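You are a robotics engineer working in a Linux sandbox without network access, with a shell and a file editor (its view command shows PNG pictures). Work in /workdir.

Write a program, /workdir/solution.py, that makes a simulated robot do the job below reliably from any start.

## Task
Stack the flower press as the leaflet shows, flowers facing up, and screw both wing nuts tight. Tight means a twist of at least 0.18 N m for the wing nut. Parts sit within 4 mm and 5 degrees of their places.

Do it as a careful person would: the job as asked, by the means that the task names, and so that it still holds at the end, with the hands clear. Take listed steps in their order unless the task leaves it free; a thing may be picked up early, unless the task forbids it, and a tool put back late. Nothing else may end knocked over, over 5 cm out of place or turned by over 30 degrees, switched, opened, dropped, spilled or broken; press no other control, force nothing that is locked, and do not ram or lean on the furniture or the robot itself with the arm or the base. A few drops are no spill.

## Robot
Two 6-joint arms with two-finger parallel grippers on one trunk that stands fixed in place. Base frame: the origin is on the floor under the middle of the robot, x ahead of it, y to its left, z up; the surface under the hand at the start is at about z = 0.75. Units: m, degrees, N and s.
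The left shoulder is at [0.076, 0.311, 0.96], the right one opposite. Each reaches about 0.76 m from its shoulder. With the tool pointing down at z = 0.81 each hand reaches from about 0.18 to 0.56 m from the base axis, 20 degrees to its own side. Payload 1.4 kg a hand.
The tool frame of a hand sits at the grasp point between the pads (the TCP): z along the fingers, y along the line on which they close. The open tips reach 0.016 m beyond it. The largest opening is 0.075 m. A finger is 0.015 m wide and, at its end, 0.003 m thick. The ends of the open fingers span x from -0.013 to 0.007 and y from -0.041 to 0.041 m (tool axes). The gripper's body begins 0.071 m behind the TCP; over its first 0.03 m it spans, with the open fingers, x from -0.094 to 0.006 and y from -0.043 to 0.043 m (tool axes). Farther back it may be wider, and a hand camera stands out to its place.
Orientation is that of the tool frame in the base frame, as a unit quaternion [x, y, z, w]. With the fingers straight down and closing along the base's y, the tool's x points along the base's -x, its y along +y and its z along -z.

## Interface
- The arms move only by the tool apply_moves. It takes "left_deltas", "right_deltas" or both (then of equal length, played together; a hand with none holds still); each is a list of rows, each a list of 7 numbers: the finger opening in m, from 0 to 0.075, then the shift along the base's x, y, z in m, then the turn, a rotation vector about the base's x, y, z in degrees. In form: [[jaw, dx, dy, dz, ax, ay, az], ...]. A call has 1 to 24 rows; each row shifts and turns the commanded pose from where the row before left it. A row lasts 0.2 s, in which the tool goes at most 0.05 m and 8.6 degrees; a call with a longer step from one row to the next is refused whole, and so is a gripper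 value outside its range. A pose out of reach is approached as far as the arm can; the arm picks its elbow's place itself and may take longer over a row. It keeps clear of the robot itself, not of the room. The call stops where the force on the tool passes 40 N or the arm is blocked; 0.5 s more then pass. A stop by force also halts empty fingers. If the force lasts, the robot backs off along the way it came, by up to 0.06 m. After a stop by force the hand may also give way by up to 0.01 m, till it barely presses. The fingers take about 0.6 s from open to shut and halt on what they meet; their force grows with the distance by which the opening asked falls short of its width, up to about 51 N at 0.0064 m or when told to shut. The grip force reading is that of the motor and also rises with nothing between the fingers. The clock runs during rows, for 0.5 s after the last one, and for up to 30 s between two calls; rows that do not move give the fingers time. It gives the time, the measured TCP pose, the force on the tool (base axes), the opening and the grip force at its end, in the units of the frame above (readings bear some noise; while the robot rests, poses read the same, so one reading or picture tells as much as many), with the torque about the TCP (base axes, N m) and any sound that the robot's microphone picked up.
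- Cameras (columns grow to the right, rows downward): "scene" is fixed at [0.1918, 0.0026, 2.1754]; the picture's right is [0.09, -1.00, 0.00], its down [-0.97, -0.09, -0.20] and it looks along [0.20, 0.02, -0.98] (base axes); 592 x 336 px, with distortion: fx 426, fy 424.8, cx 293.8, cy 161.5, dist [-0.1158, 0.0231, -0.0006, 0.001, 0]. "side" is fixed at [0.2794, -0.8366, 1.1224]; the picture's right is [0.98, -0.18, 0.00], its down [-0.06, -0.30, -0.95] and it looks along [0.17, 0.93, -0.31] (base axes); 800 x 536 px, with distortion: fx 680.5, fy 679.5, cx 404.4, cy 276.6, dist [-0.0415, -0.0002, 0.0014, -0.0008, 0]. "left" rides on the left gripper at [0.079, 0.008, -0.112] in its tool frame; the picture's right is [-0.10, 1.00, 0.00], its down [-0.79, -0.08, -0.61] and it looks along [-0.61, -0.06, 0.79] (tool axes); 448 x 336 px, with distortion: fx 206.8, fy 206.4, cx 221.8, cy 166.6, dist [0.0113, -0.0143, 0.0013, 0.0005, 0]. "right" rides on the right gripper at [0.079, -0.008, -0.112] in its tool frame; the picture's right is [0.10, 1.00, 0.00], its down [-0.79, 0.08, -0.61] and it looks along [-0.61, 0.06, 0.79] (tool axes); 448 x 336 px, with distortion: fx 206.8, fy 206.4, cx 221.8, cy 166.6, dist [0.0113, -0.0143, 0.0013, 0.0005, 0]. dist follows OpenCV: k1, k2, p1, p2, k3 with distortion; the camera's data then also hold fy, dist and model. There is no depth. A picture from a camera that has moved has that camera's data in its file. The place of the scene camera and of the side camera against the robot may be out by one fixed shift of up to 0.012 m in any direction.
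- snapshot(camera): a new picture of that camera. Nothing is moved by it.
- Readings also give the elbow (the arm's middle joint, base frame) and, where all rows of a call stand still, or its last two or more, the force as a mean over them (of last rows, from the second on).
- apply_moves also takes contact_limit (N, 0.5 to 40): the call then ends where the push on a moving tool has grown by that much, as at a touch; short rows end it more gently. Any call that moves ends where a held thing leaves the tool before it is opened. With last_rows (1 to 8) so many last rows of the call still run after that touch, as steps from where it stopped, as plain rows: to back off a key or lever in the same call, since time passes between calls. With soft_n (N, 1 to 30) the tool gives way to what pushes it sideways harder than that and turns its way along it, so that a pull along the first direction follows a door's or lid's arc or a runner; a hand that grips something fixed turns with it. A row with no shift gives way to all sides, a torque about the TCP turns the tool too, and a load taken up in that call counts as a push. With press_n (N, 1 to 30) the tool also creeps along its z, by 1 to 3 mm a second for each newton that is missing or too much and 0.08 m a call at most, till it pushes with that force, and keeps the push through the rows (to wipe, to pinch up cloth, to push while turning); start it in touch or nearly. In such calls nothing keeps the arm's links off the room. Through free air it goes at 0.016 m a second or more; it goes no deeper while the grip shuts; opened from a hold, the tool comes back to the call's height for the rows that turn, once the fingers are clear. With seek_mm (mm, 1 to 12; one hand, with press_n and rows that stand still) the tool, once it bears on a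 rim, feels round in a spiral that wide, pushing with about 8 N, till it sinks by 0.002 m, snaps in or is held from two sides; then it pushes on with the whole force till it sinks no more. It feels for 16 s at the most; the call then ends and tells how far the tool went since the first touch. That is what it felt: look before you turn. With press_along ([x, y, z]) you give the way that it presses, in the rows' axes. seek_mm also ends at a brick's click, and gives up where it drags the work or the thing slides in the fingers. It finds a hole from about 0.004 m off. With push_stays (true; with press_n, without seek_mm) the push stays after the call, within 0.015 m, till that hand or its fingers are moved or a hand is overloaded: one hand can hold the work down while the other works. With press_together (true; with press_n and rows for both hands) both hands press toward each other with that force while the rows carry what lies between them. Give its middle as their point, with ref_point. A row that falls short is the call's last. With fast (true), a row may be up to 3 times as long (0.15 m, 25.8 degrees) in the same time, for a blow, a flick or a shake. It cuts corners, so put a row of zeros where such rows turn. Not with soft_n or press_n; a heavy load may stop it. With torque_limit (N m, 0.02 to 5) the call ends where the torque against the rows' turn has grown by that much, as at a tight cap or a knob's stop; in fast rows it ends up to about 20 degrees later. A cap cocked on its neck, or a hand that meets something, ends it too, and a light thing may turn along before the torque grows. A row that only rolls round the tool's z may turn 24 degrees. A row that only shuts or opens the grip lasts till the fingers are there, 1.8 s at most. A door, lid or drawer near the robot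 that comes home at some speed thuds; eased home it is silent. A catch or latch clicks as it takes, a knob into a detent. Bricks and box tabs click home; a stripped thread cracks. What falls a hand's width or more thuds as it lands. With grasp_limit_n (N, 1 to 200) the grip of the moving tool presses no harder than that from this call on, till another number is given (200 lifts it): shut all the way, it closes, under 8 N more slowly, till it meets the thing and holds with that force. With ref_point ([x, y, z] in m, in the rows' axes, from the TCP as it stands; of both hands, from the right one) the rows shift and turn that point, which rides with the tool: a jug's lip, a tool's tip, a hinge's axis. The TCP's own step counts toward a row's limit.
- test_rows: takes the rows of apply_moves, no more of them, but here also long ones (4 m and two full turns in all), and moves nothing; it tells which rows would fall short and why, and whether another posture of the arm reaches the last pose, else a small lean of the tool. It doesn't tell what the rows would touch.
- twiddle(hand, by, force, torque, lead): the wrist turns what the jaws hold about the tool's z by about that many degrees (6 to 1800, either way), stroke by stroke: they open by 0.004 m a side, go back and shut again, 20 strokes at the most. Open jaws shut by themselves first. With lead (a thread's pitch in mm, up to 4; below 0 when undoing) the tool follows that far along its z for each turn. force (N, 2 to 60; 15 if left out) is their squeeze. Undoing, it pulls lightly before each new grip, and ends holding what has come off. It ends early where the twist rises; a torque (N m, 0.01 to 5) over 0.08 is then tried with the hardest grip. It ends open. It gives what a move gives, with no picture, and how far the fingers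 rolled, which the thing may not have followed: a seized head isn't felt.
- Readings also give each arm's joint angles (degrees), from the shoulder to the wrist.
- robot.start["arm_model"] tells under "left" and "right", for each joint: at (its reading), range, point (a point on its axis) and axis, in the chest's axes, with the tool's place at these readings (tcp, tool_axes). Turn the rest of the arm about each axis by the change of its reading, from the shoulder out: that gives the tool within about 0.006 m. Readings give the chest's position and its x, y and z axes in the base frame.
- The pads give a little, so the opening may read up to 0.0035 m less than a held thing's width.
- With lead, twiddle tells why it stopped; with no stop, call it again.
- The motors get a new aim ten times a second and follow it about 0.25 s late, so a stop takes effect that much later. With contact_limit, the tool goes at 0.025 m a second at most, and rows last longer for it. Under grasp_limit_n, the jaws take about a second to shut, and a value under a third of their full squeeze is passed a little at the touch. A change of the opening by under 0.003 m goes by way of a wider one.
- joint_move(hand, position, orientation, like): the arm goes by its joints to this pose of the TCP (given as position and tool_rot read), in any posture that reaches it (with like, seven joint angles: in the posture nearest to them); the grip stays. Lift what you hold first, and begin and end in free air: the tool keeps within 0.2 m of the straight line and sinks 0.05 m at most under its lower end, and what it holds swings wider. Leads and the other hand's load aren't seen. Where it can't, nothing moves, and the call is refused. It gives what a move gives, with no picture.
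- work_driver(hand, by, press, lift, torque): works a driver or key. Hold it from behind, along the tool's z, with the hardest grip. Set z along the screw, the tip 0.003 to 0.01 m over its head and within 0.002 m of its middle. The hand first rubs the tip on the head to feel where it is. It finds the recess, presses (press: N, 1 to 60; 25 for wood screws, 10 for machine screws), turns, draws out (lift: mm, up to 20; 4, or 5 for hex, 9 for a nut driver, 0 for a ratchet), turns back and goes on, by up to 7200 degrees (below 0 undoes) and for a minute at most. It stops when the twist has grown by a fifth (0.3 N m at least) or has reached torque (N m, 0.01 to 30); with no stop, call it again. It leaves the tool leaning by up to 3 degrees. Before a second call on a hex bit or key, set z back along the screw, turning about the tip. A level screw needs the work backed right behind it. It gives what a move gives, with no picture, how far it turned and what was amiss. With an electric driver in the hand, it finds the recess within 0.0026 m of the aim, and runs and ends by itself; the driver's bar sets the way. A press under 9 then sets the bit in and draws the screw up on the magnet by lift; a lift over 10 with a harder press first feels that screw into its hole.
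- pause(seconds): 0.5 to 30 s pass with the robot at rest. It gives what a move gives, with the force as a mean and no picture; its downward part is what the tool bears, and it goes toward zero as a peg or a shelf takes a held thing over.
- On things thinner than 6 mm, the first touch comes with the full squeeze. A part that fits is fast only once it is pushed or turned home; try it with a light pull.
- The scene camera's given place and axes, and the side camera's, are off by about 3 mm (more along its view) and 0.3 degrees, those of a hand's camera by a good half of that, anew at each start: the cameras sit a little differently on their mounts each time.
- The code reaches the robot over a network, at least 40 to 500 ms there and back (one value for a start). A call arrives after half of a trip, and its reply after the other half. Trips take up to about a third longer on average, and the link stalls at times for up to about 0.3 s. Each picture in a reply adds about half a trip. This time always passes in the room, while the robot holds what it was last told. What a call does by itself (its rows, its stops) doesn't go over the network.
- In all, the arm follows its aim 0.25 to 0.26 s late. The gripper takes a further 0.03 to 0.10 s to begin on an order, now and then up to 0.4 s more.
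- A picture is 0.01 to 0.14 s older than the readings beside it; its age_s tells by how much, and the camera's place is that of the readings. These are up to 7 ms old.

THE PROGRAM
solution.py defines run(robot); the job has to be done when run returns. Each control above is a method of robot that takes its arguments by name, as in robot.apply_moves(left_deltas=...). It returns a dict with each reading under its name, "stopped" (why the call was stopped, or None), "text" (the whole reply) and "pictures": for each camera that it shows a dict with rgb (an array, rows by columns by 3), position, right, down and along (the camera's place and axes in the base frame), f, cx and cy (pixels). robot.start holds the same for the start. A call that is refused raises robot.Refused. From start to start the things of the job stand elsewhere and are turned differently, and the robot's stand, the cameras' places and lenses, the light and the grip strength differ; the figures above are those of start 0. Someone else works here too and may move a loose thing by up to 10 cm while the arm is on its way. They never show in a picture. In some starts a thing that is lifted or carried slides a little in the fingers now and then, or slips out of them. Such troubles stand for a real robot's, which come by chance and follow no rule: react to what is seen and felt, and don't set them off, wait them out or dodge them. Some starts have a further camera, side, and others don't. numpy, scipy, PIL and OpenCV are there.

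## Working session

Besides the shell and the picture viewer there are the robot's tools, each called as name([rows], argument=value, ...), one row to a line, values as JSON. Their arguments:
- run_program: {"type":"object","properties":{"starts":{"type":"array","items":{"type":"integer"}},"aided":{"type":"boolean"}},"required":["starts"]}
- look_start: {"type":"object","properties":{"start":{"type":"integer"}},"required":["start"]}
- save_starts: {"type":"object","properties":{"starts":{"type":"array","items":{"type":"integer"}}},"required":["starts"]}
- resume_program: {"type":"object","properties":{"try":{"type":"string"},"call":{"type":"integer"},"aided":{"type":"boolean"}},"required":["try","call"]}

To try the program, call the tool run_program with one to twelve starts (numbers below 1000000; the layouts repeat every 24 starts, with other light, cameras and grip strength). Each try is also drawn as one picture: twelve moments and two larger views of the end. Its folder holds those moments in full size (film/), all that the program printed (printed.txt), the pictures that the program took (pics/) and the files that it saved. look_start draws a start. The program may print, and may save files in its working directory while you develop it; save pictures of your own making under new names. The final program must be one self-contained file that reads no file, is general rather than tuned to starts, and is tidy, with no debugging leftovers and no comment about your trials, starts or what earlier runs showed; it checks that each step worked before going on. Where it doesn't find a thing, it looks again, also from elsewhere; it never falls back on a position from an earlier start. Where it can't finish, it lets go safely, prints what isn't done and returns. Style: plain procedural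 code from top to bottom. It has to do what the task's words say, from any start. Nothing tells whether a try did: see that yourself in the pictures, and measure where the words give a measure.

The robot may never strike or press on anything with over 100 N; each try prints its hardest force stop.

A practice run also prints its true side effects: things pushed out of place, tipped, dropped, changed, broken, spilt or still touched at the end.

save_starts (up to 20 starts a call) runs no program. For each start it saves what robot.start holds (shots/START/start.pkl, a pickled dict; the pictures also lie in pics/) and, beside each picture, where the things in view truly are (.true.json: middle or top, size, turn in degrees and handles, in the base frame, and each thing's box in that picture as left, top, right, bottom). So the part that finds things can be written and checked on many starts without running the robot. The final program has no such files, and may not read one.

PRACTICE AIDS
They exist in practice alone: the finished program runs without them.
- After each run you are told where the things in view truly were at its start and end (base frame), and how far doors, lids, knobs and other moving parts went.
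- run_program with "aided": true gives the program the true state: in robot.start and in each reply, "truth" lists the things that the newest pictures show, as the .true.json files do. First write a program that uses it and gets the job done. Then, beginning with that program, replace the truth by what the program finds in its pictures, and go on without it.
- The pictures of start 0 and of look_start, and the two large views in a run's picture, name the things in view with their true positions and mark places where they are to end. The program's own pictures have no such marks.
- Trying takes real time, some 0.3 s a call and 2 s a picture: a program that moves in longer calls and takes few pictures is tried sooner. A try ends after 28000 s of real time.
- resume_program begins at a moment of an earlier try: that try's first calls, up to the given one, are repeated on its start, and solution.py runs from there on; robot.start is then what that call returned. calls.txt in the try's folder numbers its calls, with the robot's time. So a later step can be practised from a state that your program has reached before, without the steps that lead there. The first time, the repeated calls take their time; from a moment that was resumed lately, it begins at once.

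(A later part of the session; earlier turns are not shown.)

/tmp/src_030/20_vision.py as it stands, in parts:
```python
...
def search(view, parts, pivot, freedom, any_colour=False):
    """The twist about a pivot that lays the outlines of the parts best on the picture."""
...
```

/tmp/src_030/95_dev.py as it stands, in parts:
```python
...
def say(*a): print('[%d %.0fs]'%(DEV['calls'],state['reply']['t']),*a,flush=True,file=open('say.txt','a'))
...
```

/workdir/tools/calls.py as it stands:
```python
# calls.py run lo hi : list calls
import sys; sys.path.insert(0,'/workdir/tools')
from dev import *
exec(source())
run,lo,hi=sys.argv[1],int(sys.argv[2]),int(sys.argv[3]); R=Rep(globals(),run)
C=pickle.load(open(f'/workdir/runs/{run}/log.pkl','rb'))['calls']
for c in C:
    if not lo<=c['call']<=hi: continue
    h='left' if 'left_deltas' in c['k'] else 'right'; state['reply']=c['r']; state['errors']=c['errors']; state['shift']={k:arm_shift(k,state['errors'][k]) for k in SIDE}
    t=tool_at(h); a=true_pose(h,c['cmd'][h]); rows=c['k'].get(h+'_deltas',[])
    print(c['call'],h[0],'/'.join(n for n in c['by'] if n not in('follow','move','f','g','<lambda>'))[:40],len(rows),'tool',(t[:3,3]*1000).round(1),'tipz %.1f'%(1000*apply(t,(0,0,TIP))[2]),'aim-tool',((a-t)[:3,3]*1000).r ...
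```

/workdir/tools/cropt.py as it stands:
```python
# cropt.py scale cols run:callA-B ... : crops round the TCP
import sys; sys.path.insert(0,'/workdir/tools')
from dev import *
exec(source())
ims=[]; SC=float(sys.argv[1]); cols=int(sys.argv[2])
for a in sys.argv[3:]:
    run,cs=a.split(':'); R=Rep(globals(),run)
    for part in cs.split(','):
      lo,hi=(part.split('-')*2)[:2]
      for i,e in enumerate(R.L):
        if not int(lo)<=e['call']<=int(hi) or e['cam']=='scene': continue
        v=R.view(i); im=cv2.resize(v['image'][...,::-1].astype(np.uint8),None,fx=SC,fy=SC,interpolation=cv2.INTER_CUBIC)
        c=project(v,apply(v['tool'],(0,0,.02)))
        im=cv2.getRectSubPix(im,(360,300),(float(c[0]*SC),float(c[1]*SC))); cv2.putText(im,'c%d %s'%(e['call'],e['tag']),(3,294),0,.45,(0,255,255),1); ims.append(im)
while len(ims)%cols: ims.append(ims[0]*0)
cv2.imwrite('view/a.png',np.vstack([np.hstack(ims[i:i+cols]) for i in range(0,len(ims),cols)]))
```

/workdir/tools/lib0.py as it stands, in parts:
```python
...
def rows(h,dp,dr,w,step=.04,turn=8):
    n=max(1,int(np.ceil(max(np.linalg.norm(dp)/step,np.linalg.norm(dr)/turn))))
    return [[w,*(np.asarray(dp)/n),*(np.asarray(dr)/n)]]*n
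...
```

View /workdir/view/a.png

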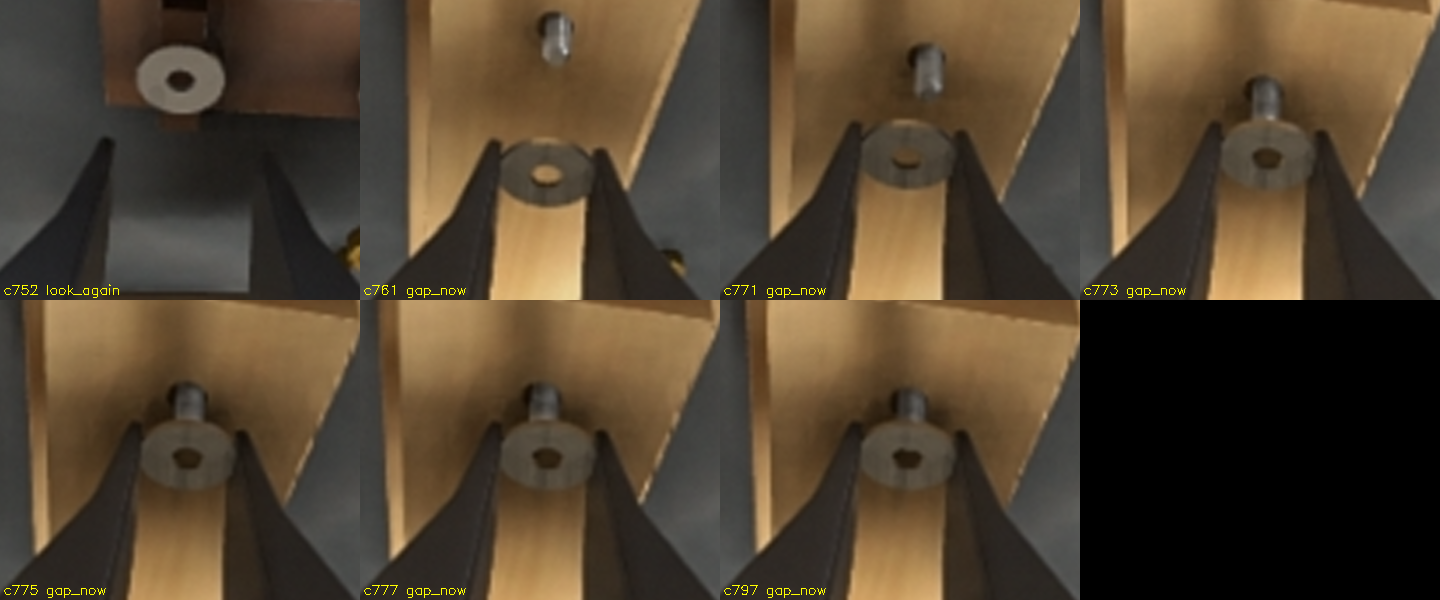

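```bash
cd /workdir; cat > tools/thr.py <<'E'
import sys,re,numpy as np
for run in sys.argv[1:]:
    print('==',run); rows=[]
    def flush():
        if rows:
            a=np.array(rows); print('    pecks n=%d first %s'%(len(a),a[0].tolist()),'| z',a[1:,2].tolist()[:9],'| last',a[-1].tolist()); rows.clear()
    for l in open(f'/workdir/runs/{run}/say.txt'):
        if 'ring-tip' in l:
            v=[float(x) for x in re.findall(r'-?\d+\.\d+',l.split('ring-tip')[1])]; rows.append(v[:3]+v[4:7:2]+[v[9]])
        elif re.search(r'touch|pick|TROUBLE|checkpoint 1[1-9]|stroke',l):
            flush()
            if 'stroke' not in l: print(l.strip()[:100])
E
python3 tools/thr.py 030_start0 | sed -n '5,200p' | cut -c1-210
```

```text
[535 1096s] TROUBLE the far end of the spacer is not seen
[730 1453s] checkpoint 11
[743 1485s] pick right [-62.  16.   0.]
[750 1499s] touch right excess 5.4 lag [3.8, 1.8, 6.5]
    pecks n=1 first [1.0, 4.3, 33.3, 0.6, 8.9, 0.9] | z [] | last [1.0, 4.3, 33.3, 0.6, 8.9, 0.9]
[769 1531s] touch right excess -5.3 lag [3.9, 1.4, 6.6]
    pecks n=22 first [4.6, -0.9, 21.1, 5.4, 7.5, -1.3] | z [10.8, 5.5, 5.4, 5.3, 5.3, 5.3, 5.4, 5.4, 5.6] | last [-0.5, 0.7, 5.7, 6.6, 7.2, 18.4]
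[813 1614s] TROUBLE the washer does not go on the bolt
[821 1633s] touch right excess 5.3 lag [3.8, 0.6, 11.7]
[843 1681s] pick right [-65.  16.   0.]
[851 1697s] touch right excess 0.2 lag [2.5, 1.1, 7.3]
    pecks n=1 first [0.2, 5.4, 32.8, -2.4, 9.4, 0.6] | z [] | last [0.2, 5.4, 32.8, -2.4, 9.4, 0.6]
[870 1728s] touch right excess -4.8 lag [2.4, 1.2, 7.6]
    pecks n=22 first [2.7, -2.7, 19.5, 2.4, 8.0, -3.0] | z [11.5, 5.0, 5.0, 5.0, 4.7, 5.3, 4.5, 4.6, 4.9] | last [0.2, 1.3, 4.4, 3.1, 7.8, 16.4]
[914 1813s] TROUBLE the washer does not go on the bolt
[925 1836s] touch right excess 5.3 lag [2.3, -0.1, 6.4]
[953 1894s] pick right [-36.  16.   0.]
[961 1910s] touch right excess -0.3 lag [3.2, -0.1, 5.6]
    pecks n=1 first [1.3, 1.4, 33.1, 0.7, 11.2, 1.0] | z [] | last [1.3, 1.4, 33.1, 0.7, 11.2, 1.0]
[979 1938s] touch right excess -8.1 lag [3.0, 0.0, 8.8]
[981 1940s] TROUBLE the washer is not seen in the fingers
[988 1955s] touch right excess 8.4 lag [3.1, 0.2, 8.2]
[1010 2002s] pick right [-72.  16.   0.]
[1018 2017s] touch right excess -0.0 lag [2.0, -0.3, 5.7]
    pecks n=1 first [0.0, 2.8, 29.0, -0.7, 9.7, -3.2] | z [] | last [0.0, 2.8, 29.0, -0.7, 9.7, -3.2]
[1040 2054s] touch right excess -6.5 lag [2.9, -0.1, 9.0]
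[1042 2055s] TROUBLE the washer is not seen in the fingers
[1049 2072s] touch right excess 7.0 lag [2.4, -0.0, 6.1]
[1077 2131s] pick right [-28.  16.   0.]
[1085 2146s] touch right excess -0.9 lag [2.5, -0.8, 2.5]
    pecks n=1 first [1.1, 2.2, 28.3, 0.7, 11.3, -4.0] | z [] | last [1.1, 2.2, 28.3, 0.7, 11.3, -4.0]
[1102 2173s] touch right excess -2.5 lag [3.0, -1.0, -2.7]
    pecks n=3 first [3.4, -0.5, 18.2, 3.3, 10.6, -4.0] | z [10.1, -3.5] | last [0.4, 0.4, -3.5, 3.3, 10.6, 5.5]
[1112 2186s] checkpoint 12
[1117 2200s] pick left [11. 16.  0.]
[1124 2210s] touch left excess 1.3 lag [-0.8, -2.7, 7.0]
    pecks n=1 first [-2.1, -3.0, 32.2, -0.9, 10.4, 0.4] | z [] | last [-2.1, -3.0, 32.2, -0.9, 10.4, 0.4]
[1140 2235s] touch left excess -1.7 lag [-0.5, -1.6, 8.5]
    pecks n=3 first [-2.2, 3.7, 13.4, 0.8, 9.9, -8.5] | z [17.2, -3.2] | last [1.3, -1.6, -3.2, 0.8, 9.9, 8.6]
[1150 2248s] checkpoint 13
[1155 2262s] pick right [80. 10.  0.]
[1163 2276s] touch right excess 1.9 lag [3.9, -0.9, 5.6]
    pecks n=1 first [-0.6, -6.1, 32.5, 0.1, 9.2, -5.5] | z [] | last [-0.6, -6.1, 32.5, 0.1, 9.2, -5.5]
[1179 2300s] touch right excess -0.5 lag [1.3, -3.0, -2.1]
    pecks n=22 first [3.2, -1.4, 24.4, 0.6, 9.1, -3.4] | z [9.9, 7.9, 7.8, 7.9, 8.1, 7.9, 7.7, 7.6, 7.6] | last [1.5, 0.1, 7.6, 0.4, 9.2, 2.8]
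[1223 2386s] TROUBLE the nut does not go on the bolt
[1232 2402s] touch right excess 0.1 lag [1.7, -2.2, 0.5]
[1250 2438s] pick left [-46.   0.   0.]
[1258 2455s] touch left excess 1.1 lag [-2.0, -0.8, 6.6]
[1272 2478s] touch left excess 0.6 lag [-2.1, -3.2, 5.4]
[1279 2493s] pick right [-71.  10.   0.]
[1287 2509s] touch right excess 0.6 lag [2.5, -2.2, 2.8]
    pecks n=1 first [-0.3, -5.1, 33.5, 0.1, 8.9, -4.5] | z [] | last [-0.3, -5.1, 33.5, 0.1, 8.9, -4.5]
[1306 2543s] touch right excess -0.8 lag [-0.1, -3.1, -3.6]
    pecks n=22 first [3.7, 5.6, 24.4, 0.8, 8.7, -3.4] | z [12.6, 7.8, 7.8, 7.8, 7.8, 7.5, 7.9, 8.1, 7.9] | last [1.1, 1.4, 7.7, 0.8, 8.7, 5.8]
[1350 2629s] TROUBLE the nut does not go on the bolt
[1360 2653s] touch right excess 0.4 lag [-0.0, -3.8, 1.2]
[1389 2720s] pick right [80. 10.  0.]
[1398 2738s] touch right excess 0.7 lag [1.2, -3.5, 1.4]
    pecks n=1 first [-0.2, 1.9, 32.9, -0.6, 9.1, -5.3] | z [] | last [-0.2, 1.9, 32.9, -0.6, 9.1, -5.3]
[1415 2763s] touch right excess -1.4 lag [0.6, -3.9, -1.0]
    pecks n=22 first [1.0, -6.4, 23.4, 0.6, 8.9, -4.7] | z [13.9, 7.6, 7.8, 7.5, 7.6, 7.5, 7.7, 7.5, 7.5] | last [-2.0, -2.0, 7.8, 0.3, 8.9, 5.9]
[1459 2849s] TROUBLE the nut does not go on the bolt
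[1468 2865s] touch right excess 0.9 lag [-0.5, -3.9, 1.3]
[1485 2901s] pick right [-76.  10.   0.]
[1494 2918s] touch right excess 0.3 lag [-0.3, -4.2, 1.9]
    pecks n=1 first [-3.1, -8.1, 33.0, 0.3, 9.6, -5.0] | z [] | last [-3.1, -8.1, 33.0, 0.3, 9.6, -5.0]
[1510 2948s] touch right excess -0.8 lag [-0.0, -5.4, -2.7]
    pecks n=22 first [1.5, 1.8, 21.9, 0.8, 9.6, -6.1] | z [15.1, 7.8, 7.6, 7.4, 7.5, 7.4, 7.7, 7.4, 7.5] | last [0.0, 1.8, 7.5, 0.8, 9.6, 5.4]
[1554 3035s] TROUBLE the nut does not go on the bolt
[1563 3057s] touch right excess -0.0 lag [-1.2, -6.0, 1.2]
[1592 3125s] pick right [79. 10.  0.]
[1600 3139s] touch right excess 0.5 lag [-1.4, -6.1, 1.5]
    pecks n=1 first [-2.3, -9.1, 33.4, -0.5, 9.1, -4.6] | z [] | last [-2.3, -9.1, 33.4, -0.5, 9.1, -4.6]
[1617 3164s] touch right excess -1.1 lag [-1.8, -7.8, -0.4]
    pecks n=22 first [-0.1, 2.1, 22.6, 0.3, 8.9, -6.0] | z [12.7, 7.9, 8.1, 7.8, 7.7, 7.7, 7.6, 7.8, 7.8] | last [0.2, -0.3, 7.5, -0.2, 9.0, 3.9]
[1661 3250s] TROUBLE the nut does not go on the bolt
[1669 3265s] touch right excess 0.8 lag [-3.0, -7.4, -0.2]
[1686 3301s] pick right [-70.  10.   0.]
[1695 3317s] touch right excess 0.5 lag [-2.2, -7.7, 0.3]
    pecks n=1 first [-0.1, -7.1, 32.5, 1.2, 9.0, -5.7] | z [] | last [-0.1, -7.1, 32.5, 1.2, 9.0, -5.7]
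[1716 3354s] touch right excess -1.4 lag [-2.0, -9.0, -2.5]
    pecks n=22 first [-2.8, -8.2, 16.6, 2.5, 8.8, -11.5] | z [21.7, -0.9, 7.8, 7.6, 8.0, 7.3, 7.7, 7.6, 7.8] | last [1.5, -0.2, 7.6, 2.2, 8.9, 6.9]
[1760 3440s] TROUBLE the nut does not go on the bolt
[1770 3464s] touch right excess 0.7 lag [-1.9, -9.0, 0.3]
[1794 3510s] pick right [85. 10.  0.]
[1806 3531s] touch right excess 0.4 lag [-1.2, -8.0, 2.8]
    pecks n=1 first [-2.1, -0.5, 32.4, 0.2, 10.1, -5.7] | z [] | last [-2.1, -0.5, 32.4, 0.2, 10.1, -5.7]
[1824 3557s] touch right excess -0.7 lag [-3.1, -9.5, -5.2]
    pecks n=22 first [-4.5, -6.2, 13.2, 0.5, 10.1, -14.7] | z [23.7, 7.5, 7.2, 7.3, 7.3, 7.4, 7.5, 7.4, 7.4] | last [1.3, 0.2, 7.2, 0.5, 10.1, 5.3]
[1868 3643s] TROUBLE the nut does not go on the bolt
[1876 3657s] touch right excess 0.4 lag [-1.3, -8.9, 0.1]
```

```bash
cd /workdir; python3 tools/calls.py 030_start0 1169 1190 | cut -c1-200;  sed -n '/^\[1163 /,/^\[1191 /p' runs/030_start0/say.txt | cut -c1-170; python3 tools/cropt.py 3.5 4 030_start0:1172-1191,1720-1724
```

```text
1169 r steer/trim/close_on/grasp/pick_small 4 tool [393.4 -38.5 766.9] tipz 751.1 aim-tool [-4.3  0.9  2.7] yaw 120.0 [10.1 -0.2] w 0.0307 F [1.6, -0.8, 2.8] 
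1170 r set_jaw/close_on/grasp/pick_small/pick_s 1 tool [392.9 -38.6 767.1] tipz 751.3 aim-tool [-3.8  1.   2.5] yaw 120.2 [10. -0.] w 0.0129 F [3.0, 1.6, 2.4] 
1171 r rise/pick_small/pick_small/put_on_nut/sc 6 tool [390.9 -39.8 807.6] tipz 791.8 aim-tool [-1.7  2.2 11.9] yaw 120.1 [9.8 0.5] w 0.0129 F [0.2, -0.1, -1.6] 
1172 r travel/onto_bolt/put_on_nut/screw_down 17 tool [517.9 -75.4 846.5] tipz 830.8 aim-tool [-0.7  1.5  5.5] yaw 116.5 [10.1  0. ] w 0.0129 F [0.0, -1.1, -0.6] 
1174 r touch_down/touch_down/onto_bolt/put_on_n 4 tool [517.  -71.4 839.6] tipz 823.9 aim-tool [-1.8  2.4  6.5] yaw 116.6 [10.  0.] w 0.0129 F [1.8, 0.4, -0.1] 
1175 r steer/trim/touch_down/touch_down/onto_bo 4 tool [516.4 -70.5 840.1] tipz 824.4 aim-tool [-2.7  3.4  7.9] yaw 116.6 [10. -0.] w 0.0129 F [-0.2, 0.8, -0.1] 
1176 r steer/trim/touch_down/touch_down/onto_bo 4 tool [515.5 -68.3 841.8] tipz 826.1 aim-tool [-2.8  2.4  7.8] yaw 116.6 [10.1 -0.1] w 0.0129 F [-1.8, -0.6, 0.1] 
1177 r touch_down/touch_down/onto_bolt/put_on_n 4 tool [514.  -68.7 827.3] tipz 811.6 aim-tool [-1.3  2.8  8.3] yaw 116.6 [10.   0.4] w 0.0129 F [1.4, 1.3, 0.2] 
1178 r touch_down/touch_down/onto_bolt/put_on_n 4 tool [513.8 -69.  821.9] tipz 806.1 aim-tool [-1.1  3.2  7.7] yaw 116.6 [10.   0.4] w 0.0129 F [1.1, -0.2, 1.1] 
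1179 r touch_down/touch_down/onto_bolt/put_on_n 4 tool [514.  -68.8 821.5] tipz 805.8 aim-tool [-1.3  3.   2.1] yaw 116.5 [10.1  0.2] w 0.0129 F [2.5, 1.0, 2.6] 
1180 r onto_bolt/put_on_nut/screw_down/run 4 tool [521.8 -66.9 838.7] tipz 822.9 aim-tool [-3.  -0.3  3.4] yaw 116.4 [10.1 -0.6] w 0.0129 F [-2.3, -2.1, -0.2] 
1182 r peck/find_bolt/onto_bolt/put_on_nut/scre 13 tool [516.  -66.4 824.2] tipz 808.5 aim-tool [-0.5  0.6  7.4] yaw 116.5 [10.   0.3] w 0.0129 F [0.4, 0.3, 0.3] 
1184 r peck/find_bolt/onto_bolt/put_on_nut/scre 14 tool [519.8 -67.7 821.9] tipz 806.1 aim-tool [-1.7 -0.6 -3.2] yaw 116.6 [10.1 -0.2] w 0.0129 F [2.7, 1.0, 5.1] 
1186 r peck/find_bolt/onto_bolt/put_on_nut/scre 15 tool [518.6 -69.2 821.7] tipz 806.0 aim-tool [-1.3 -0.1 -3. ] yaw 116.5 [10.  -0.4] w 0.0129 F [1.8, 0.7, 4.8] 
1188 r peck/find_bolt/onto_bolt/put_on_nut/scre 15 tool [518.2 -69.4 821.7] tipz 806.0 aim-tool [-0.8  0.5 -3. ] yaw 116.4 [ 9.9 -0.2] w 0.0129 F [1.9, 1.5, 4.1] 
1190 r peck/find_bolt/onto_bolt/put_on_nut/scre 15 tool [518.6 -68.8 822. ] tipz 806.3 aim-tool [-1.1  0.3 -3.3] yaw 116.5 [ 9.9 -0.5] w 0.0129 F [4.7, 2.9, 4.2] 
[1163 2276s] touch right excess 1.9 lag [3.9, -0.9, 5.6]
[1165 2278s] small right nut ('0.94', [391.0, -36.0, 758.0], 120, [-1.0, 3.0, -8.5, -1.0])
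[1171 2287s] width 0.0129
[1173 2291s]  ring-tip [-0.6, -6.1, 32.5] fit 0.89 held [0.1, 1.3, 9.2] lag [0.7, -1.5, -5.5]
[1179 2300s] touch right excess -0.5 lag [1.3, -3.0, -2.1]
[1181 2301s]  ring-tip [3.2, -1.4, 24.4] fit 0.93 held [0.6, 1.3, 9.1] lag [3.0, 0.3, -3.4]
[1183 2305s]  ring-tip [-2.5, 2.4, 9.9] fit 0.95 held [0.6, 1.3, 9.1] lag [0.5, -0.6, -7.4]
[1185 2309s]  ring-tip [1.0, 1.3, 7.9] fit 0.95 held [0.6, 1.3, 9.1] lag [1.7, 0.6, 3.2]
[1187 2313s]  ring-tip [-0.2, -0.3, 7.8] fit 0.95 held [0.4, 1.3, 9.2] lag [1.3, 0.1, 3.0]
[1189 2317s]  ring-tip [-0.4, -1.1, 7.9] fit 0.95 held [0.4, 1.3, 9.2] lag [0.8, -0.5, 3.0]
[1191 2321s]  ring-tip [0.1, -0.9, 8.1] fit 0.95 held [0.4, 1.3, 9.2] lag [1.1, -0.3, 3.3]
```

View /workdir/view/a.png

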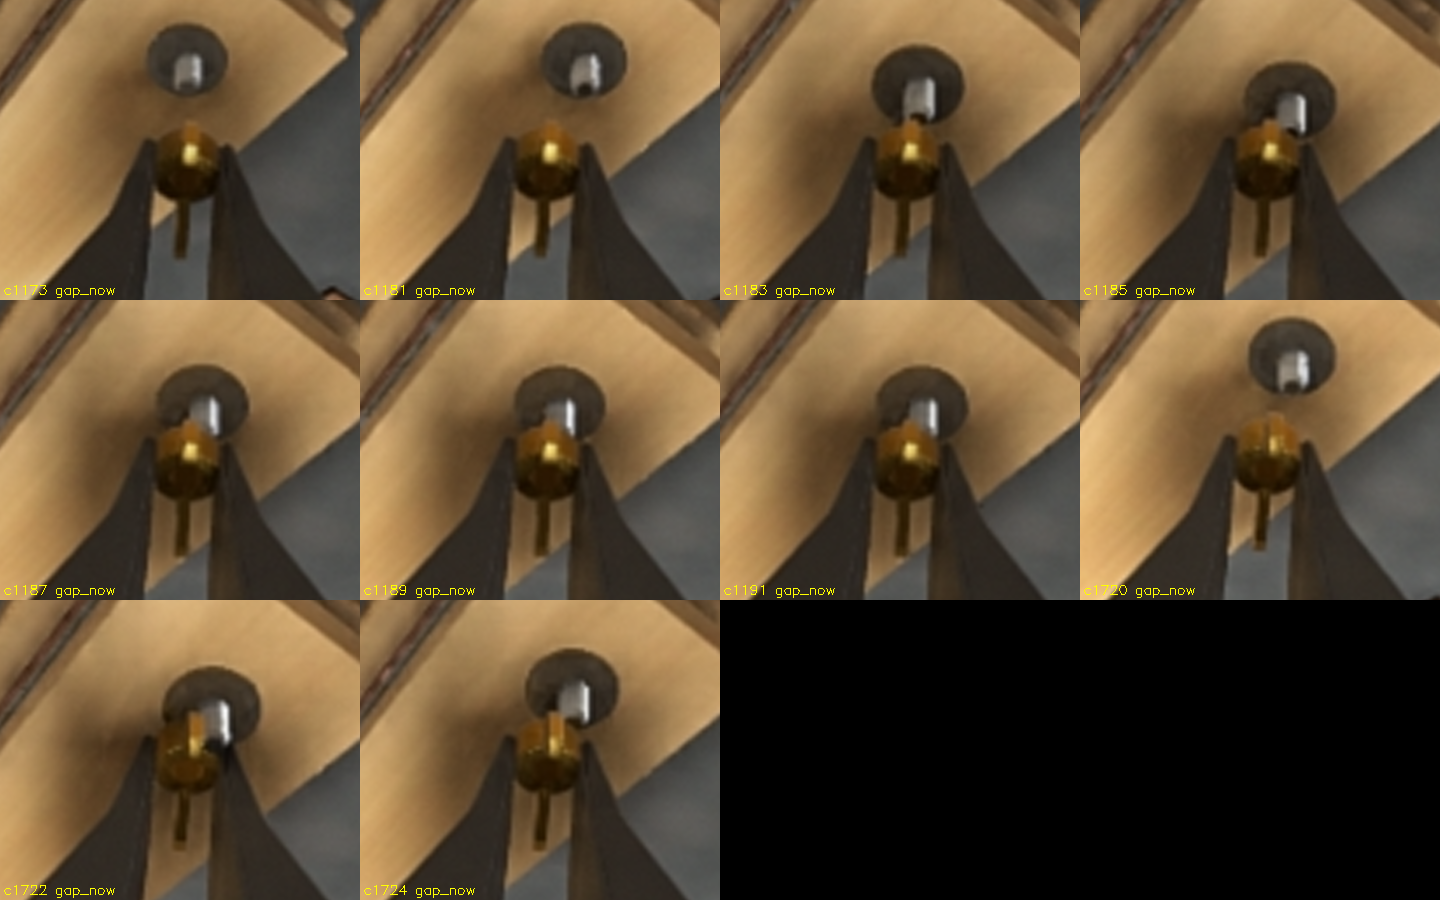

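```bash
cd /workdir; cat tools/sb0.py; python3 tools/sb0.py 1.7 030_start0:1173 030_start0:1187 030_start0:1722 030_start0:775
```

```text
# see_base replay: sb0.py scale run:call ...
import sys; sys.path.insert(0,'/workdir/tools')
from dev import *
exec(source())
_r=refine; FS=[]; ARG=[]
def refine(*a,**k):
    f=_r(*a,**k); FS.append(f); return f
_sb=see_base
def see_base(v,g,*h):
    FS.clear(); ARG[:]=[v,g,h,None,[]]
    try: ARG[3]=_sb(v,g,*h)
    finally: ARG[4]=list(FS)
    return ARG[3]
def replay(R,i):
    e=R.L[i]; tag=e['tag']; ARG.clear()
    try:
        if tag=='seen_from_far_end':
            v=R.view(i-1)
            if state['held']: k=state['held']['kind']; p=inverse(R.L[i]['extra']['base'])@held_fit(v)['at']
            else: k=state['stack'][-1]; p=shift(z=stack_height())
            v=R.view(i); see_base(v,state['watched'],*([corners({'kind':k,'at':state['watched']@p},.003)] if state['held'] else []))
        else:
            v=R.view(i); see_base(v,level(state['base'],BASE_TOP),*([corners(held_fit(v),.001)] if tag=='held_over_base' else []))
    except Trouble: pass
    return list(ARG)
if __name__=='__main__':
  ims=[]; SC=float(sys.argv[1])
  for a in sys.argv[2:]:
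    run,c=a.split(':'); R=Rep(globals(),run); i=[i for i,e in enumerate(R.L) if e['call']==int(c)][0]; v,g,h,b,fs=replay(R,i)
    print(a,R.e['tag'],b is not None,[(round(float(f['fit']),2),f['sides'][:4].round(1).tolist(),(untwist(inverse(g)@f['at'])[:3]*1e3).round(1).tolist()) for f in fs[:3]])
    v=without(v,*h,margin=2); im=overlay(globals(),v,[],SC); f=next((f for f in fs if f['at'] is b),fs[0])
    o=f.get('outline') or outline('base'); m,_,vis=measure_edges(v,f['at'],o,.015,2)
    for u,mi,vi in zip(project(v,apply(f['at'],o[0])),m,vis):
        if vi: cv2.circle(im,tuple((((u+.5)*SC-.5)*16).astype(int)),24,(0,255,0) if abs(mi)<1 else (0,0,255),-1,cv2.LINE_AA,4)
    t=min((bolt_tip(f['at'],s)[:3,3] for s in(1,-1)),key=lambda p:np.linalg.norm(p-v['tool'][:3,3])); c=project(v,t)
    cv2.circle(im,tuple((((c+.5)*SC-.5)*16).astype(int)),32,(255,0,0),-1,cv2.LINE_AA,4)
    ims.append(cv2.getRectSubPix(im,(500,420),(float(c[0]*SC),float(c[1]*SC-20))))
  while len(ims)%3: ims.append(ims[0]*0)
  cv2.imwrite('view/a.png',np.vstack([np.hstack(ims[i:i+3]) for i in range(0,len(ims),3)]))
030_start0:1173 gap_now True [(0.98, [1.0, 1.0, 0.9, 1.0], [-1.3, -0.8, 1.0]), (0.94, [1.0, 0.8, 0.9, 1.0], [4.1, -0.5, -0.8]), (0.99, [1.0, 1.0, 1.0, 1.0], [-1.3, -0.8, 1.1])]
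030_start0:1187 gap_now True [(0.91, [1.0, 0.8, 0.9, 0.9], [-0.6, -0.1, -0.6]), (0.8, [1.0, 0.8, 0.2, 0.8], [5.4, 0.2, -2.9]), (0.99, [1.0, 1.0, 1.0, 1.0], [-6.1, -0.3, 0.8])]
030_start0:1722 gap_now True [(0.86, [0.0, 0.8, 0.8, 1.0], [0.5, -0.3, 1.0]), (0.86, [0.5, 0.8, 0.8, 0.9], [0.5, -0.3, 1.2]), (0.89, [1.0, 0.7, 1.0, 0.9], [-4.6, -0.1, -0.3])]
030_start0:775 gap_now True [(1.0, [1.0, 1.0, 1.0, 1.0], [-0.3, 0.1, -0.2]), (1.0, [1.0, 1.0, 1.0, 1.0], [-0.3, 0.1, -0.3]), (1.0, [1.0, 1.0, 1.0, 1.0], [-0.4, 0.1, -0.2])]
```

View /workdir/view/a.png

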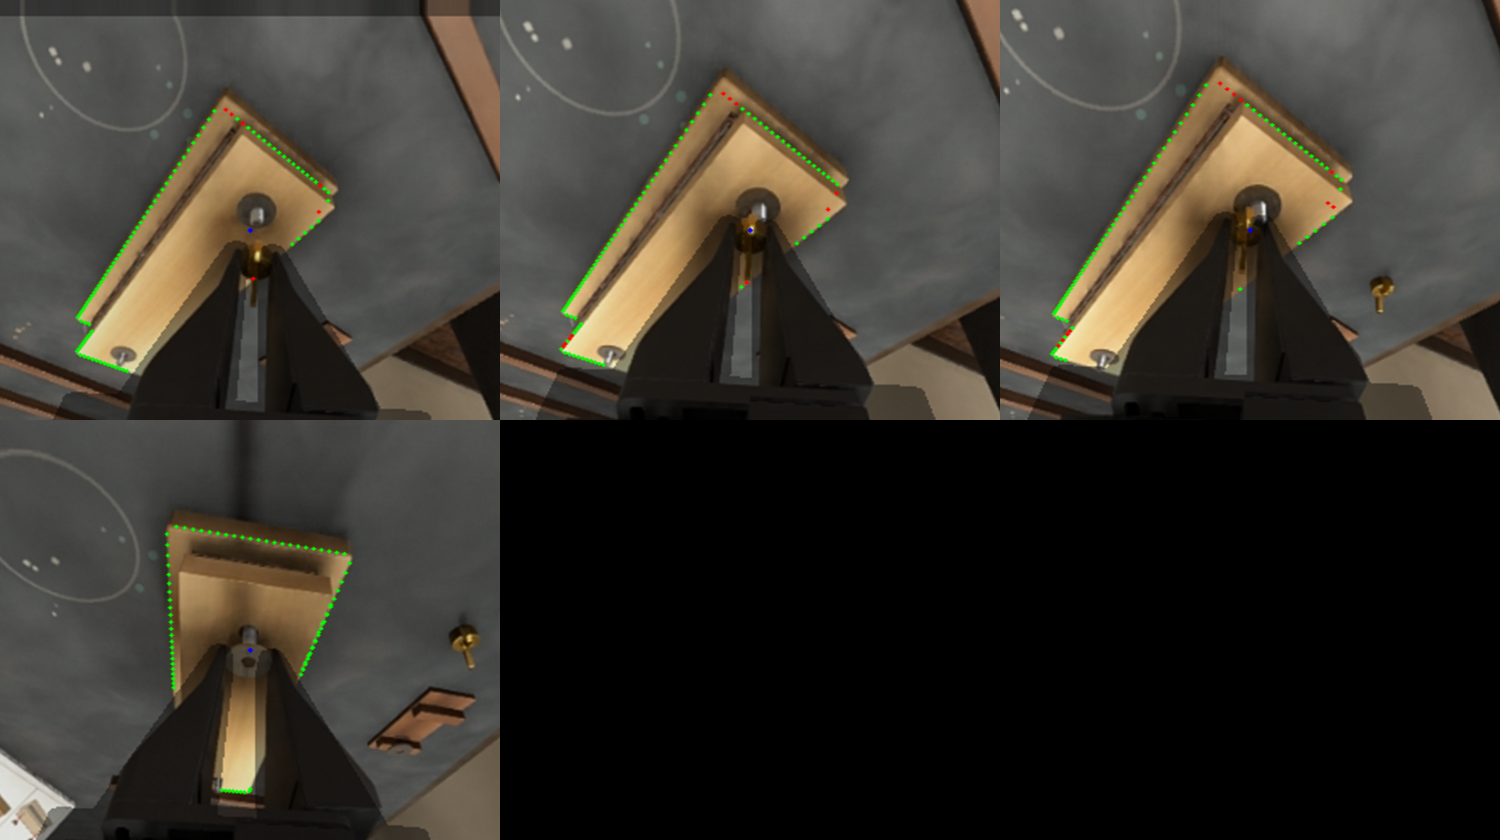

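```bash
cd /workdir; for s in 1 2 3 4 5; do python3 tools/thr.py 030_start$s | sed -n '/checkpoint 11/,$p' | cut -c1-170 | head -34; done
```

```text
[504 1106s] checkpoint 11
[515 1134s] pick left [26.  0.  0.]
[522 1147s] touch left excess 2.1 lag [0.9, -0.7, 13.2]
    pecks n=1 first [0.7, 0.3, 37.1, 0.0, 10.0, 5.1] | z [] | last [0.7, 0.3, 37.1, 0.0, 10.0, 5.1]
[540 1178s] touch left excess 0.2 lag [0.9, -0.9, 14.9]
    pecks n=3 first [-0.2, 0.4, 20.6, -0.2, 10.0, -1.9] | z [15.3, -4.4] | last [0.3, -0.4, -4.4, 0.0, 10.0, 12.2]
[550 1194s] checkpoint 12
[553 1200s] pick left [24.  0.  0.]
[560 1213s] touch left excess -0.3 lag [0.6, -1.0, 9.7]
    pecks n=1 first [-1.1, 6.2, 38.6, -2.3, 11.2, 6.0] | z [] | last [-1.1, 6.2, 38.6, -2.3, 11.2, 6.0]
[578 1245s] touch left excess -8.4 lag [1.2, -0.4, 11.9]
    pecks n=22 first [0.7, 4.6, 20.8, 2.7, 11.2, -1.6] | z [14.3, 1.9, 8.9, 8.6, 8.7, 8.9, 8.6, 8.5, 8.5] | last [-0.0, -1.4, 2.0, 3.0, 11.2, 17.8]
[622 1336s] TROUBLE the washer does not go on the bolt
[629 1354s] touch left excess 8.7 lag [-0.1, -3.1, 12.7]
[648 1392s] pick left [13.  0.  0.]
[655 1404s] touch left excess -0.4 lag [-0.1, -0.7, 9.5]
    pecks n=1 first [-2.0, 7.1, 37.5, 0.1, 9.5, 5.3] | z [] | last [-2.0, 7.1, 37.5, 0.1, 9.5, 5.3]
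[675 1439s] touch left excess -6.7 lag [0.4, -2.3, 13.3]
    pecks n=22 first [-1.4, 1.1, 20.5, 4.8, 9.5, -1.7] | z [13.7, 2.1, 2.1, 7.5, 7.3, 7.4, 7.4, 7.4, 2.0] | last [0.9, 0.9, 7.0, 4.6, 9.5, 22.2]
[719 1530s] TROUBLE the washer does not go on the bolt
[744 1581s] pick left [10.  0.  0.]
[751 1594s] TROUBLE the fingers do not touch at the height they should
[764 1620s] pick left [7. 0. 0.]
[770 1630s] TROUBLE the fingers do not touch at the height they should
[783 1656s] pick left [10.  0.  0.]
[790 1668s] TROUBLE the fingers do not touch at the height they should
[804 1695s] pick left [10.  0.  0.]
[812 1710s] TROUBLE the fingers do not touch at the height they should
[825 1736s] pick left [7. 0. 0.]
[831 1746s] TROUBLE the fingers do not touch at the height they should
[496 1183s] checkpoint 11
[509 1221s] pick right [-53.   0.   0.]
[517 1239s] touch right excess 3.5 lag [4.4, 1.6, 13.6]
    pecks n=1 first [0.5, 3.3, 36.5, -0.9, 9.0, 4.7] | z [] | last [0.5, 3.3, 36.5, -0.9, 9.0, 4.7]
[535 1279s] touch right excess -1.0 lag [2.9, 0.7, 9.3]
    pecks n=3 first [1.9, 3.2, 22.6, -0.4, 9.0, 1.0] | z [12.4, -3.0] | last [-0.6, 0.0, -3.0, -0.4, 9.0, 13.3]
[545 1297s] checkpoint 12
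[550 1314s] pick left [19.  0.  0.]
[557 1328s] touch left excess 2.2 lag [0.3, 0.3, 10.8]
    pecks n=1 first [-2.6, -4.2, 36.4, -0.5, 11.5, 4.8] | z [] | last [-2.6, -4.2, 36.4, -0.5, 11.5, 4.8]
[575 1365s] touch left excess -2.0 lag [-1.5, -1.2, 11.0]
    pecks n=3 first [1.3, 1.8, 17.1, 0.7, 11.5, -4.7] | z [17.7, -5.5] | last [0.4, 0.2, -5.5, 0.7, 11.5, 10.5]
[585 1383s] checkpoint 13
[591 1399s] pick left [-12.  36.   0.]
[599 1420s] touch left excess 1.0 lag [1.5, 0.4, 10.8]
[614 1451s] touch left excess 2.8 lag [1.2, -2.3, 10.6]
[622 1474s] pick right [-49.   5.   0.]
[629 1489s] touch right excess -0.3 lag [2.6, 0.5, 9.7]
    pecks n=1 first [2.3, -1.8, 40.4, -0.5, 9.2, 2.0] | z [] | last [2.3, -1.8, 40.4, -0.5, 9.2, 2.0]
[646 1528s] touch right excess 0.4 lag [2.6, -0.4, 10.0]
    pecks n=3 first [1.3, 3.0, 30.2, -0.5, 9.2, 2.2] | z [16.9, 4.6] | last [-0.4, -0.3, 4.6, 0.0, 9.1, 13.2]
[873 2089s] touch right excess 0.9 lag [-4.7, -0.7, 5.4]
[914 2178s] checkpoint 14
[949 2281s] TROUBLE no loose nut is to be seen
[996 2413s] TROUBLE no loose nut is to be seen
[1040 2537s] TROUBLE no loose nut is to be seen
[1086 2665s] TROUBLE no loose nut is to be seen
[1130 2788s] TROUBLE no loose nut is to be seen
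[1177 2922s] TROUBLE no loose nut is to be seen
[1215 3020s] pick right [ 8. 42.  0.]
[1224 3042s] touch right excess -2.8 lag [1.6, -3.2, 9.5]
[1241 3080s] touch right excess 7.5 lag [17.5, 7.4, 27.5]
[1280 3196s] TROUBLE no loose nut is to be seen
[469 1023s] checkpoint 11
[478 1049s] pick left [52.  0.  0.]
[487 1068s] touch left excess 1.1 lag [14.0, 62.6, 2.6]
[489 1072s] TROUBLE the washer is not where it was seen
[509 1118s] pick left [57.  0.  0.]
[518 1137s] touch left excess 0.0 lag [29.8, 55.7, -9.7]
[520 1141s] TROUBLE the washer is not where it was seen
[575 1264s] TROUBLE no loose washer is to be seen
[624 1388s] TROUBLE no loose washer is to be seen
[479 952s] checkpoint 11
[487 973s] TROUBLE the left arm was stopped: stopped in row 23 (left hand): the arm was blocked; the
[503 1009s] pick right [-40.   0.   0.]
[512 1026s] touch right excess 5.1 lag [0.7, -2.2, 9.6]
    pecks n=1 first [-2.3, 1.5, 36.2, -0.3, 10.7, 4.8] | z [] | last [-2.3, 1.5, 36.2, -0.3, 10.7, 4.8]
[529 1055s] touch right excess -2.4 lag [0.0, -2.0, 12.3]
    pecks n=5 first [-3.4, -3.3, 19.3, 0.9, 10.7, -2.3] | z [14.6, 1.0, 1.0, -5.5] | last [0.0, 0.3, -5.5, 0.9, 10.7, 9.6]
[543 1078s] checkpoint 12
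[554 1108s] pick right [-35.   0.   0.]
[561 1121s] touch right excess 1.6 lag [0.0, -0.7, 11.5]
    pecks n=1 first [-0.7, -2.9, 36.2, -1.3, 10.0, 4.4] | z [] | last [-0.7, -2.9, 36.2, -1.3, 10.0, 4.4]
[584 1156s] touch right excess -2.1 lag [-0.8, -2.3, 7.4]
    pecks n=4 first [-3.3, -1.8, 20.4, -0.3, 10.0, -1.2] | z [12.8, 1.5, -3.7] | last [0.7, -0.2, -3.7, -0.1, 10.0, 10.8]
[596 1175s] checkpoint 13
[602 1194s] pick right [66.  0.  0.]
[610 1211s] touch right excess 4.2 lag [-0.5, -2.1, 8.1]
    pecks n=1 first [-2.0, 1.6, 41.0, 0.5, 8.2, 3.5] | z [] | last [-2.0, 1.6, 41.0, 0.5, 8.2, 3.5]
[628 1240s] touch right excess -4.3 lag [0.2, -1.5, 11.0]
    pecks n=3 first [-3.7, -3.3, 25.4, 3.0, 8.2, -2.2] | z [19.8, 5.0] | last [0.4, 0.4, 5.0, 3.8, 8.2, 11.5]
[815 1655s] checkpoint 14
[820 1668s] pick left [-18.  42.   0.]
[828 1687s] touch left excess 4.4 lag [3.3, 0.2, 8.0]
[843 1711s] touch left excess 1.3 lag [4.0, -1.4, 9.3]
[851 1732s] pick right [-60.   0.   0.]
[858 1745s] touch right excess 1.2 lag [-0.7, 2.3, 7.0]
    pecks n=1 first [-4.4, 1.6, 37.5, -1.5, 8.5, -0.1] | z [] | last [-4.4, 1.6, 37.5, -1.5, 8.5, -0.1]
[874 1777s] touch right excess 0.3 lag [-1.1, 2.3, 5.6]
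    pecks n=3 first [-4.8, 0.7, 22.5, -2.0, 8.5, -5.9] | z [19.6, 4.5] | last [1.1, 1.6, 4.5, -1.5, 8.5, 8.1]
[1049 2176s] checkpoint 15
[1059 2198s] touch right excess 0.1 lag [-1.5, -1.1, 4.3]
[1082 2231s] checkpoint 16
[468 932s] checkpoint 11
[481 970s] pick right [-26.   0.   0.]
[488 982s] touch right excess 0.3 lag [2.1, 0.3, 7.9]
    pecks n=1 first [0.9, -0.1, 34.8, 0.6, 12.0, 2.5] | z [] | last [0.9, -0.1, 34.8, 0.6, 12.0, 2.5]
[503 1009s] touch right excess -0.8 lag [2.7, 0.6, 7.2]
    pecks n=3 first [-0.8, -1.8, 18.1, 1.1, 12.0, -4.2] | z [15.6, -6.5] | last [0.1, 0.2, -6.5, 1.3, 12.0, 7.9]
[513 1024s] checkpoint 12
[518 1040s] pick left [55.  0.  0.]
[520 1045s] TROUBLE the washer is not where it was seen
[534 1072s] pick left [55.  0.  0.]
[536 1077s] TROUBLE the washer is not where it was seen
[550 1104s] pick left [51.  0.  0.]
[558 1119s] touch left excess 1.8 lag [-1.5, -1.9, 9.1]
[560 1121s] TROUBLE the washer is not where it was seen
[574 1148s] pick left [55.  0.  0.]
[581 1162s] touch left excess -0.1 lag [0.5, -2.7, 7.2]
    pecks n=1 first [-1.9, -4.4, 33.6, -1.2, 12.1, 1.8] | z [] | last [-1.9, -4.4, 33.6, -1.2, 12.1, 1.8]
[597 1190s] touch left excess -0.7 lag [-0.8, -3.2, 6.9]
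    pecks n=3 first [-0.0, 2.7, 15.2, -1.0, 12.1, -6.9] | z [17.0, -6.9] | last [0.5, -1.5, -6.9, -0.5, 12.1, 6.2]
[607 1204s] checkpoint 13
[611 1216s] pick right [55.  0.  0.]
[621 1234s] touch right excess -1.5 lag [2.1, -0.4, 9.5]
    pecks n=1 first [-1.4, -1.2, 38.0, -0.2, 8.2, -0.1] | z [] | last [-1.4, -1.2, 38.0, -0.2, 8.2, -0.1]
[637 1261s] touch right excess 1.6 lag [2.2, 0.3, 9.6]
    pecks n=6 first [-2.1, 0.2, 23.8, -1.7, 8.2, -4.0] | z [20.0, 8.0, 7.9, 7.9, 5.2] | last [-0.7, 1.2, 5.2, -1.7, 8.2, 9.7]
[823 1686s] checkpoint 14
[828 1697s] TROUBLE there is no free place for the wing nut
[841 1722s] TROUBLE there is no free place for the wing nut
[854 1746s] TROUBLE there is no free place for the wing nut
[867 1771s] TROUBLE there is no free place for the wing nut
[880 1797s] TROUBLE there is no free place for the wing nut
[893 1821s] TROUBLE there is no free place for the wing nut
[906 1846s] TROUBLE there is no free place for the wing nut
```

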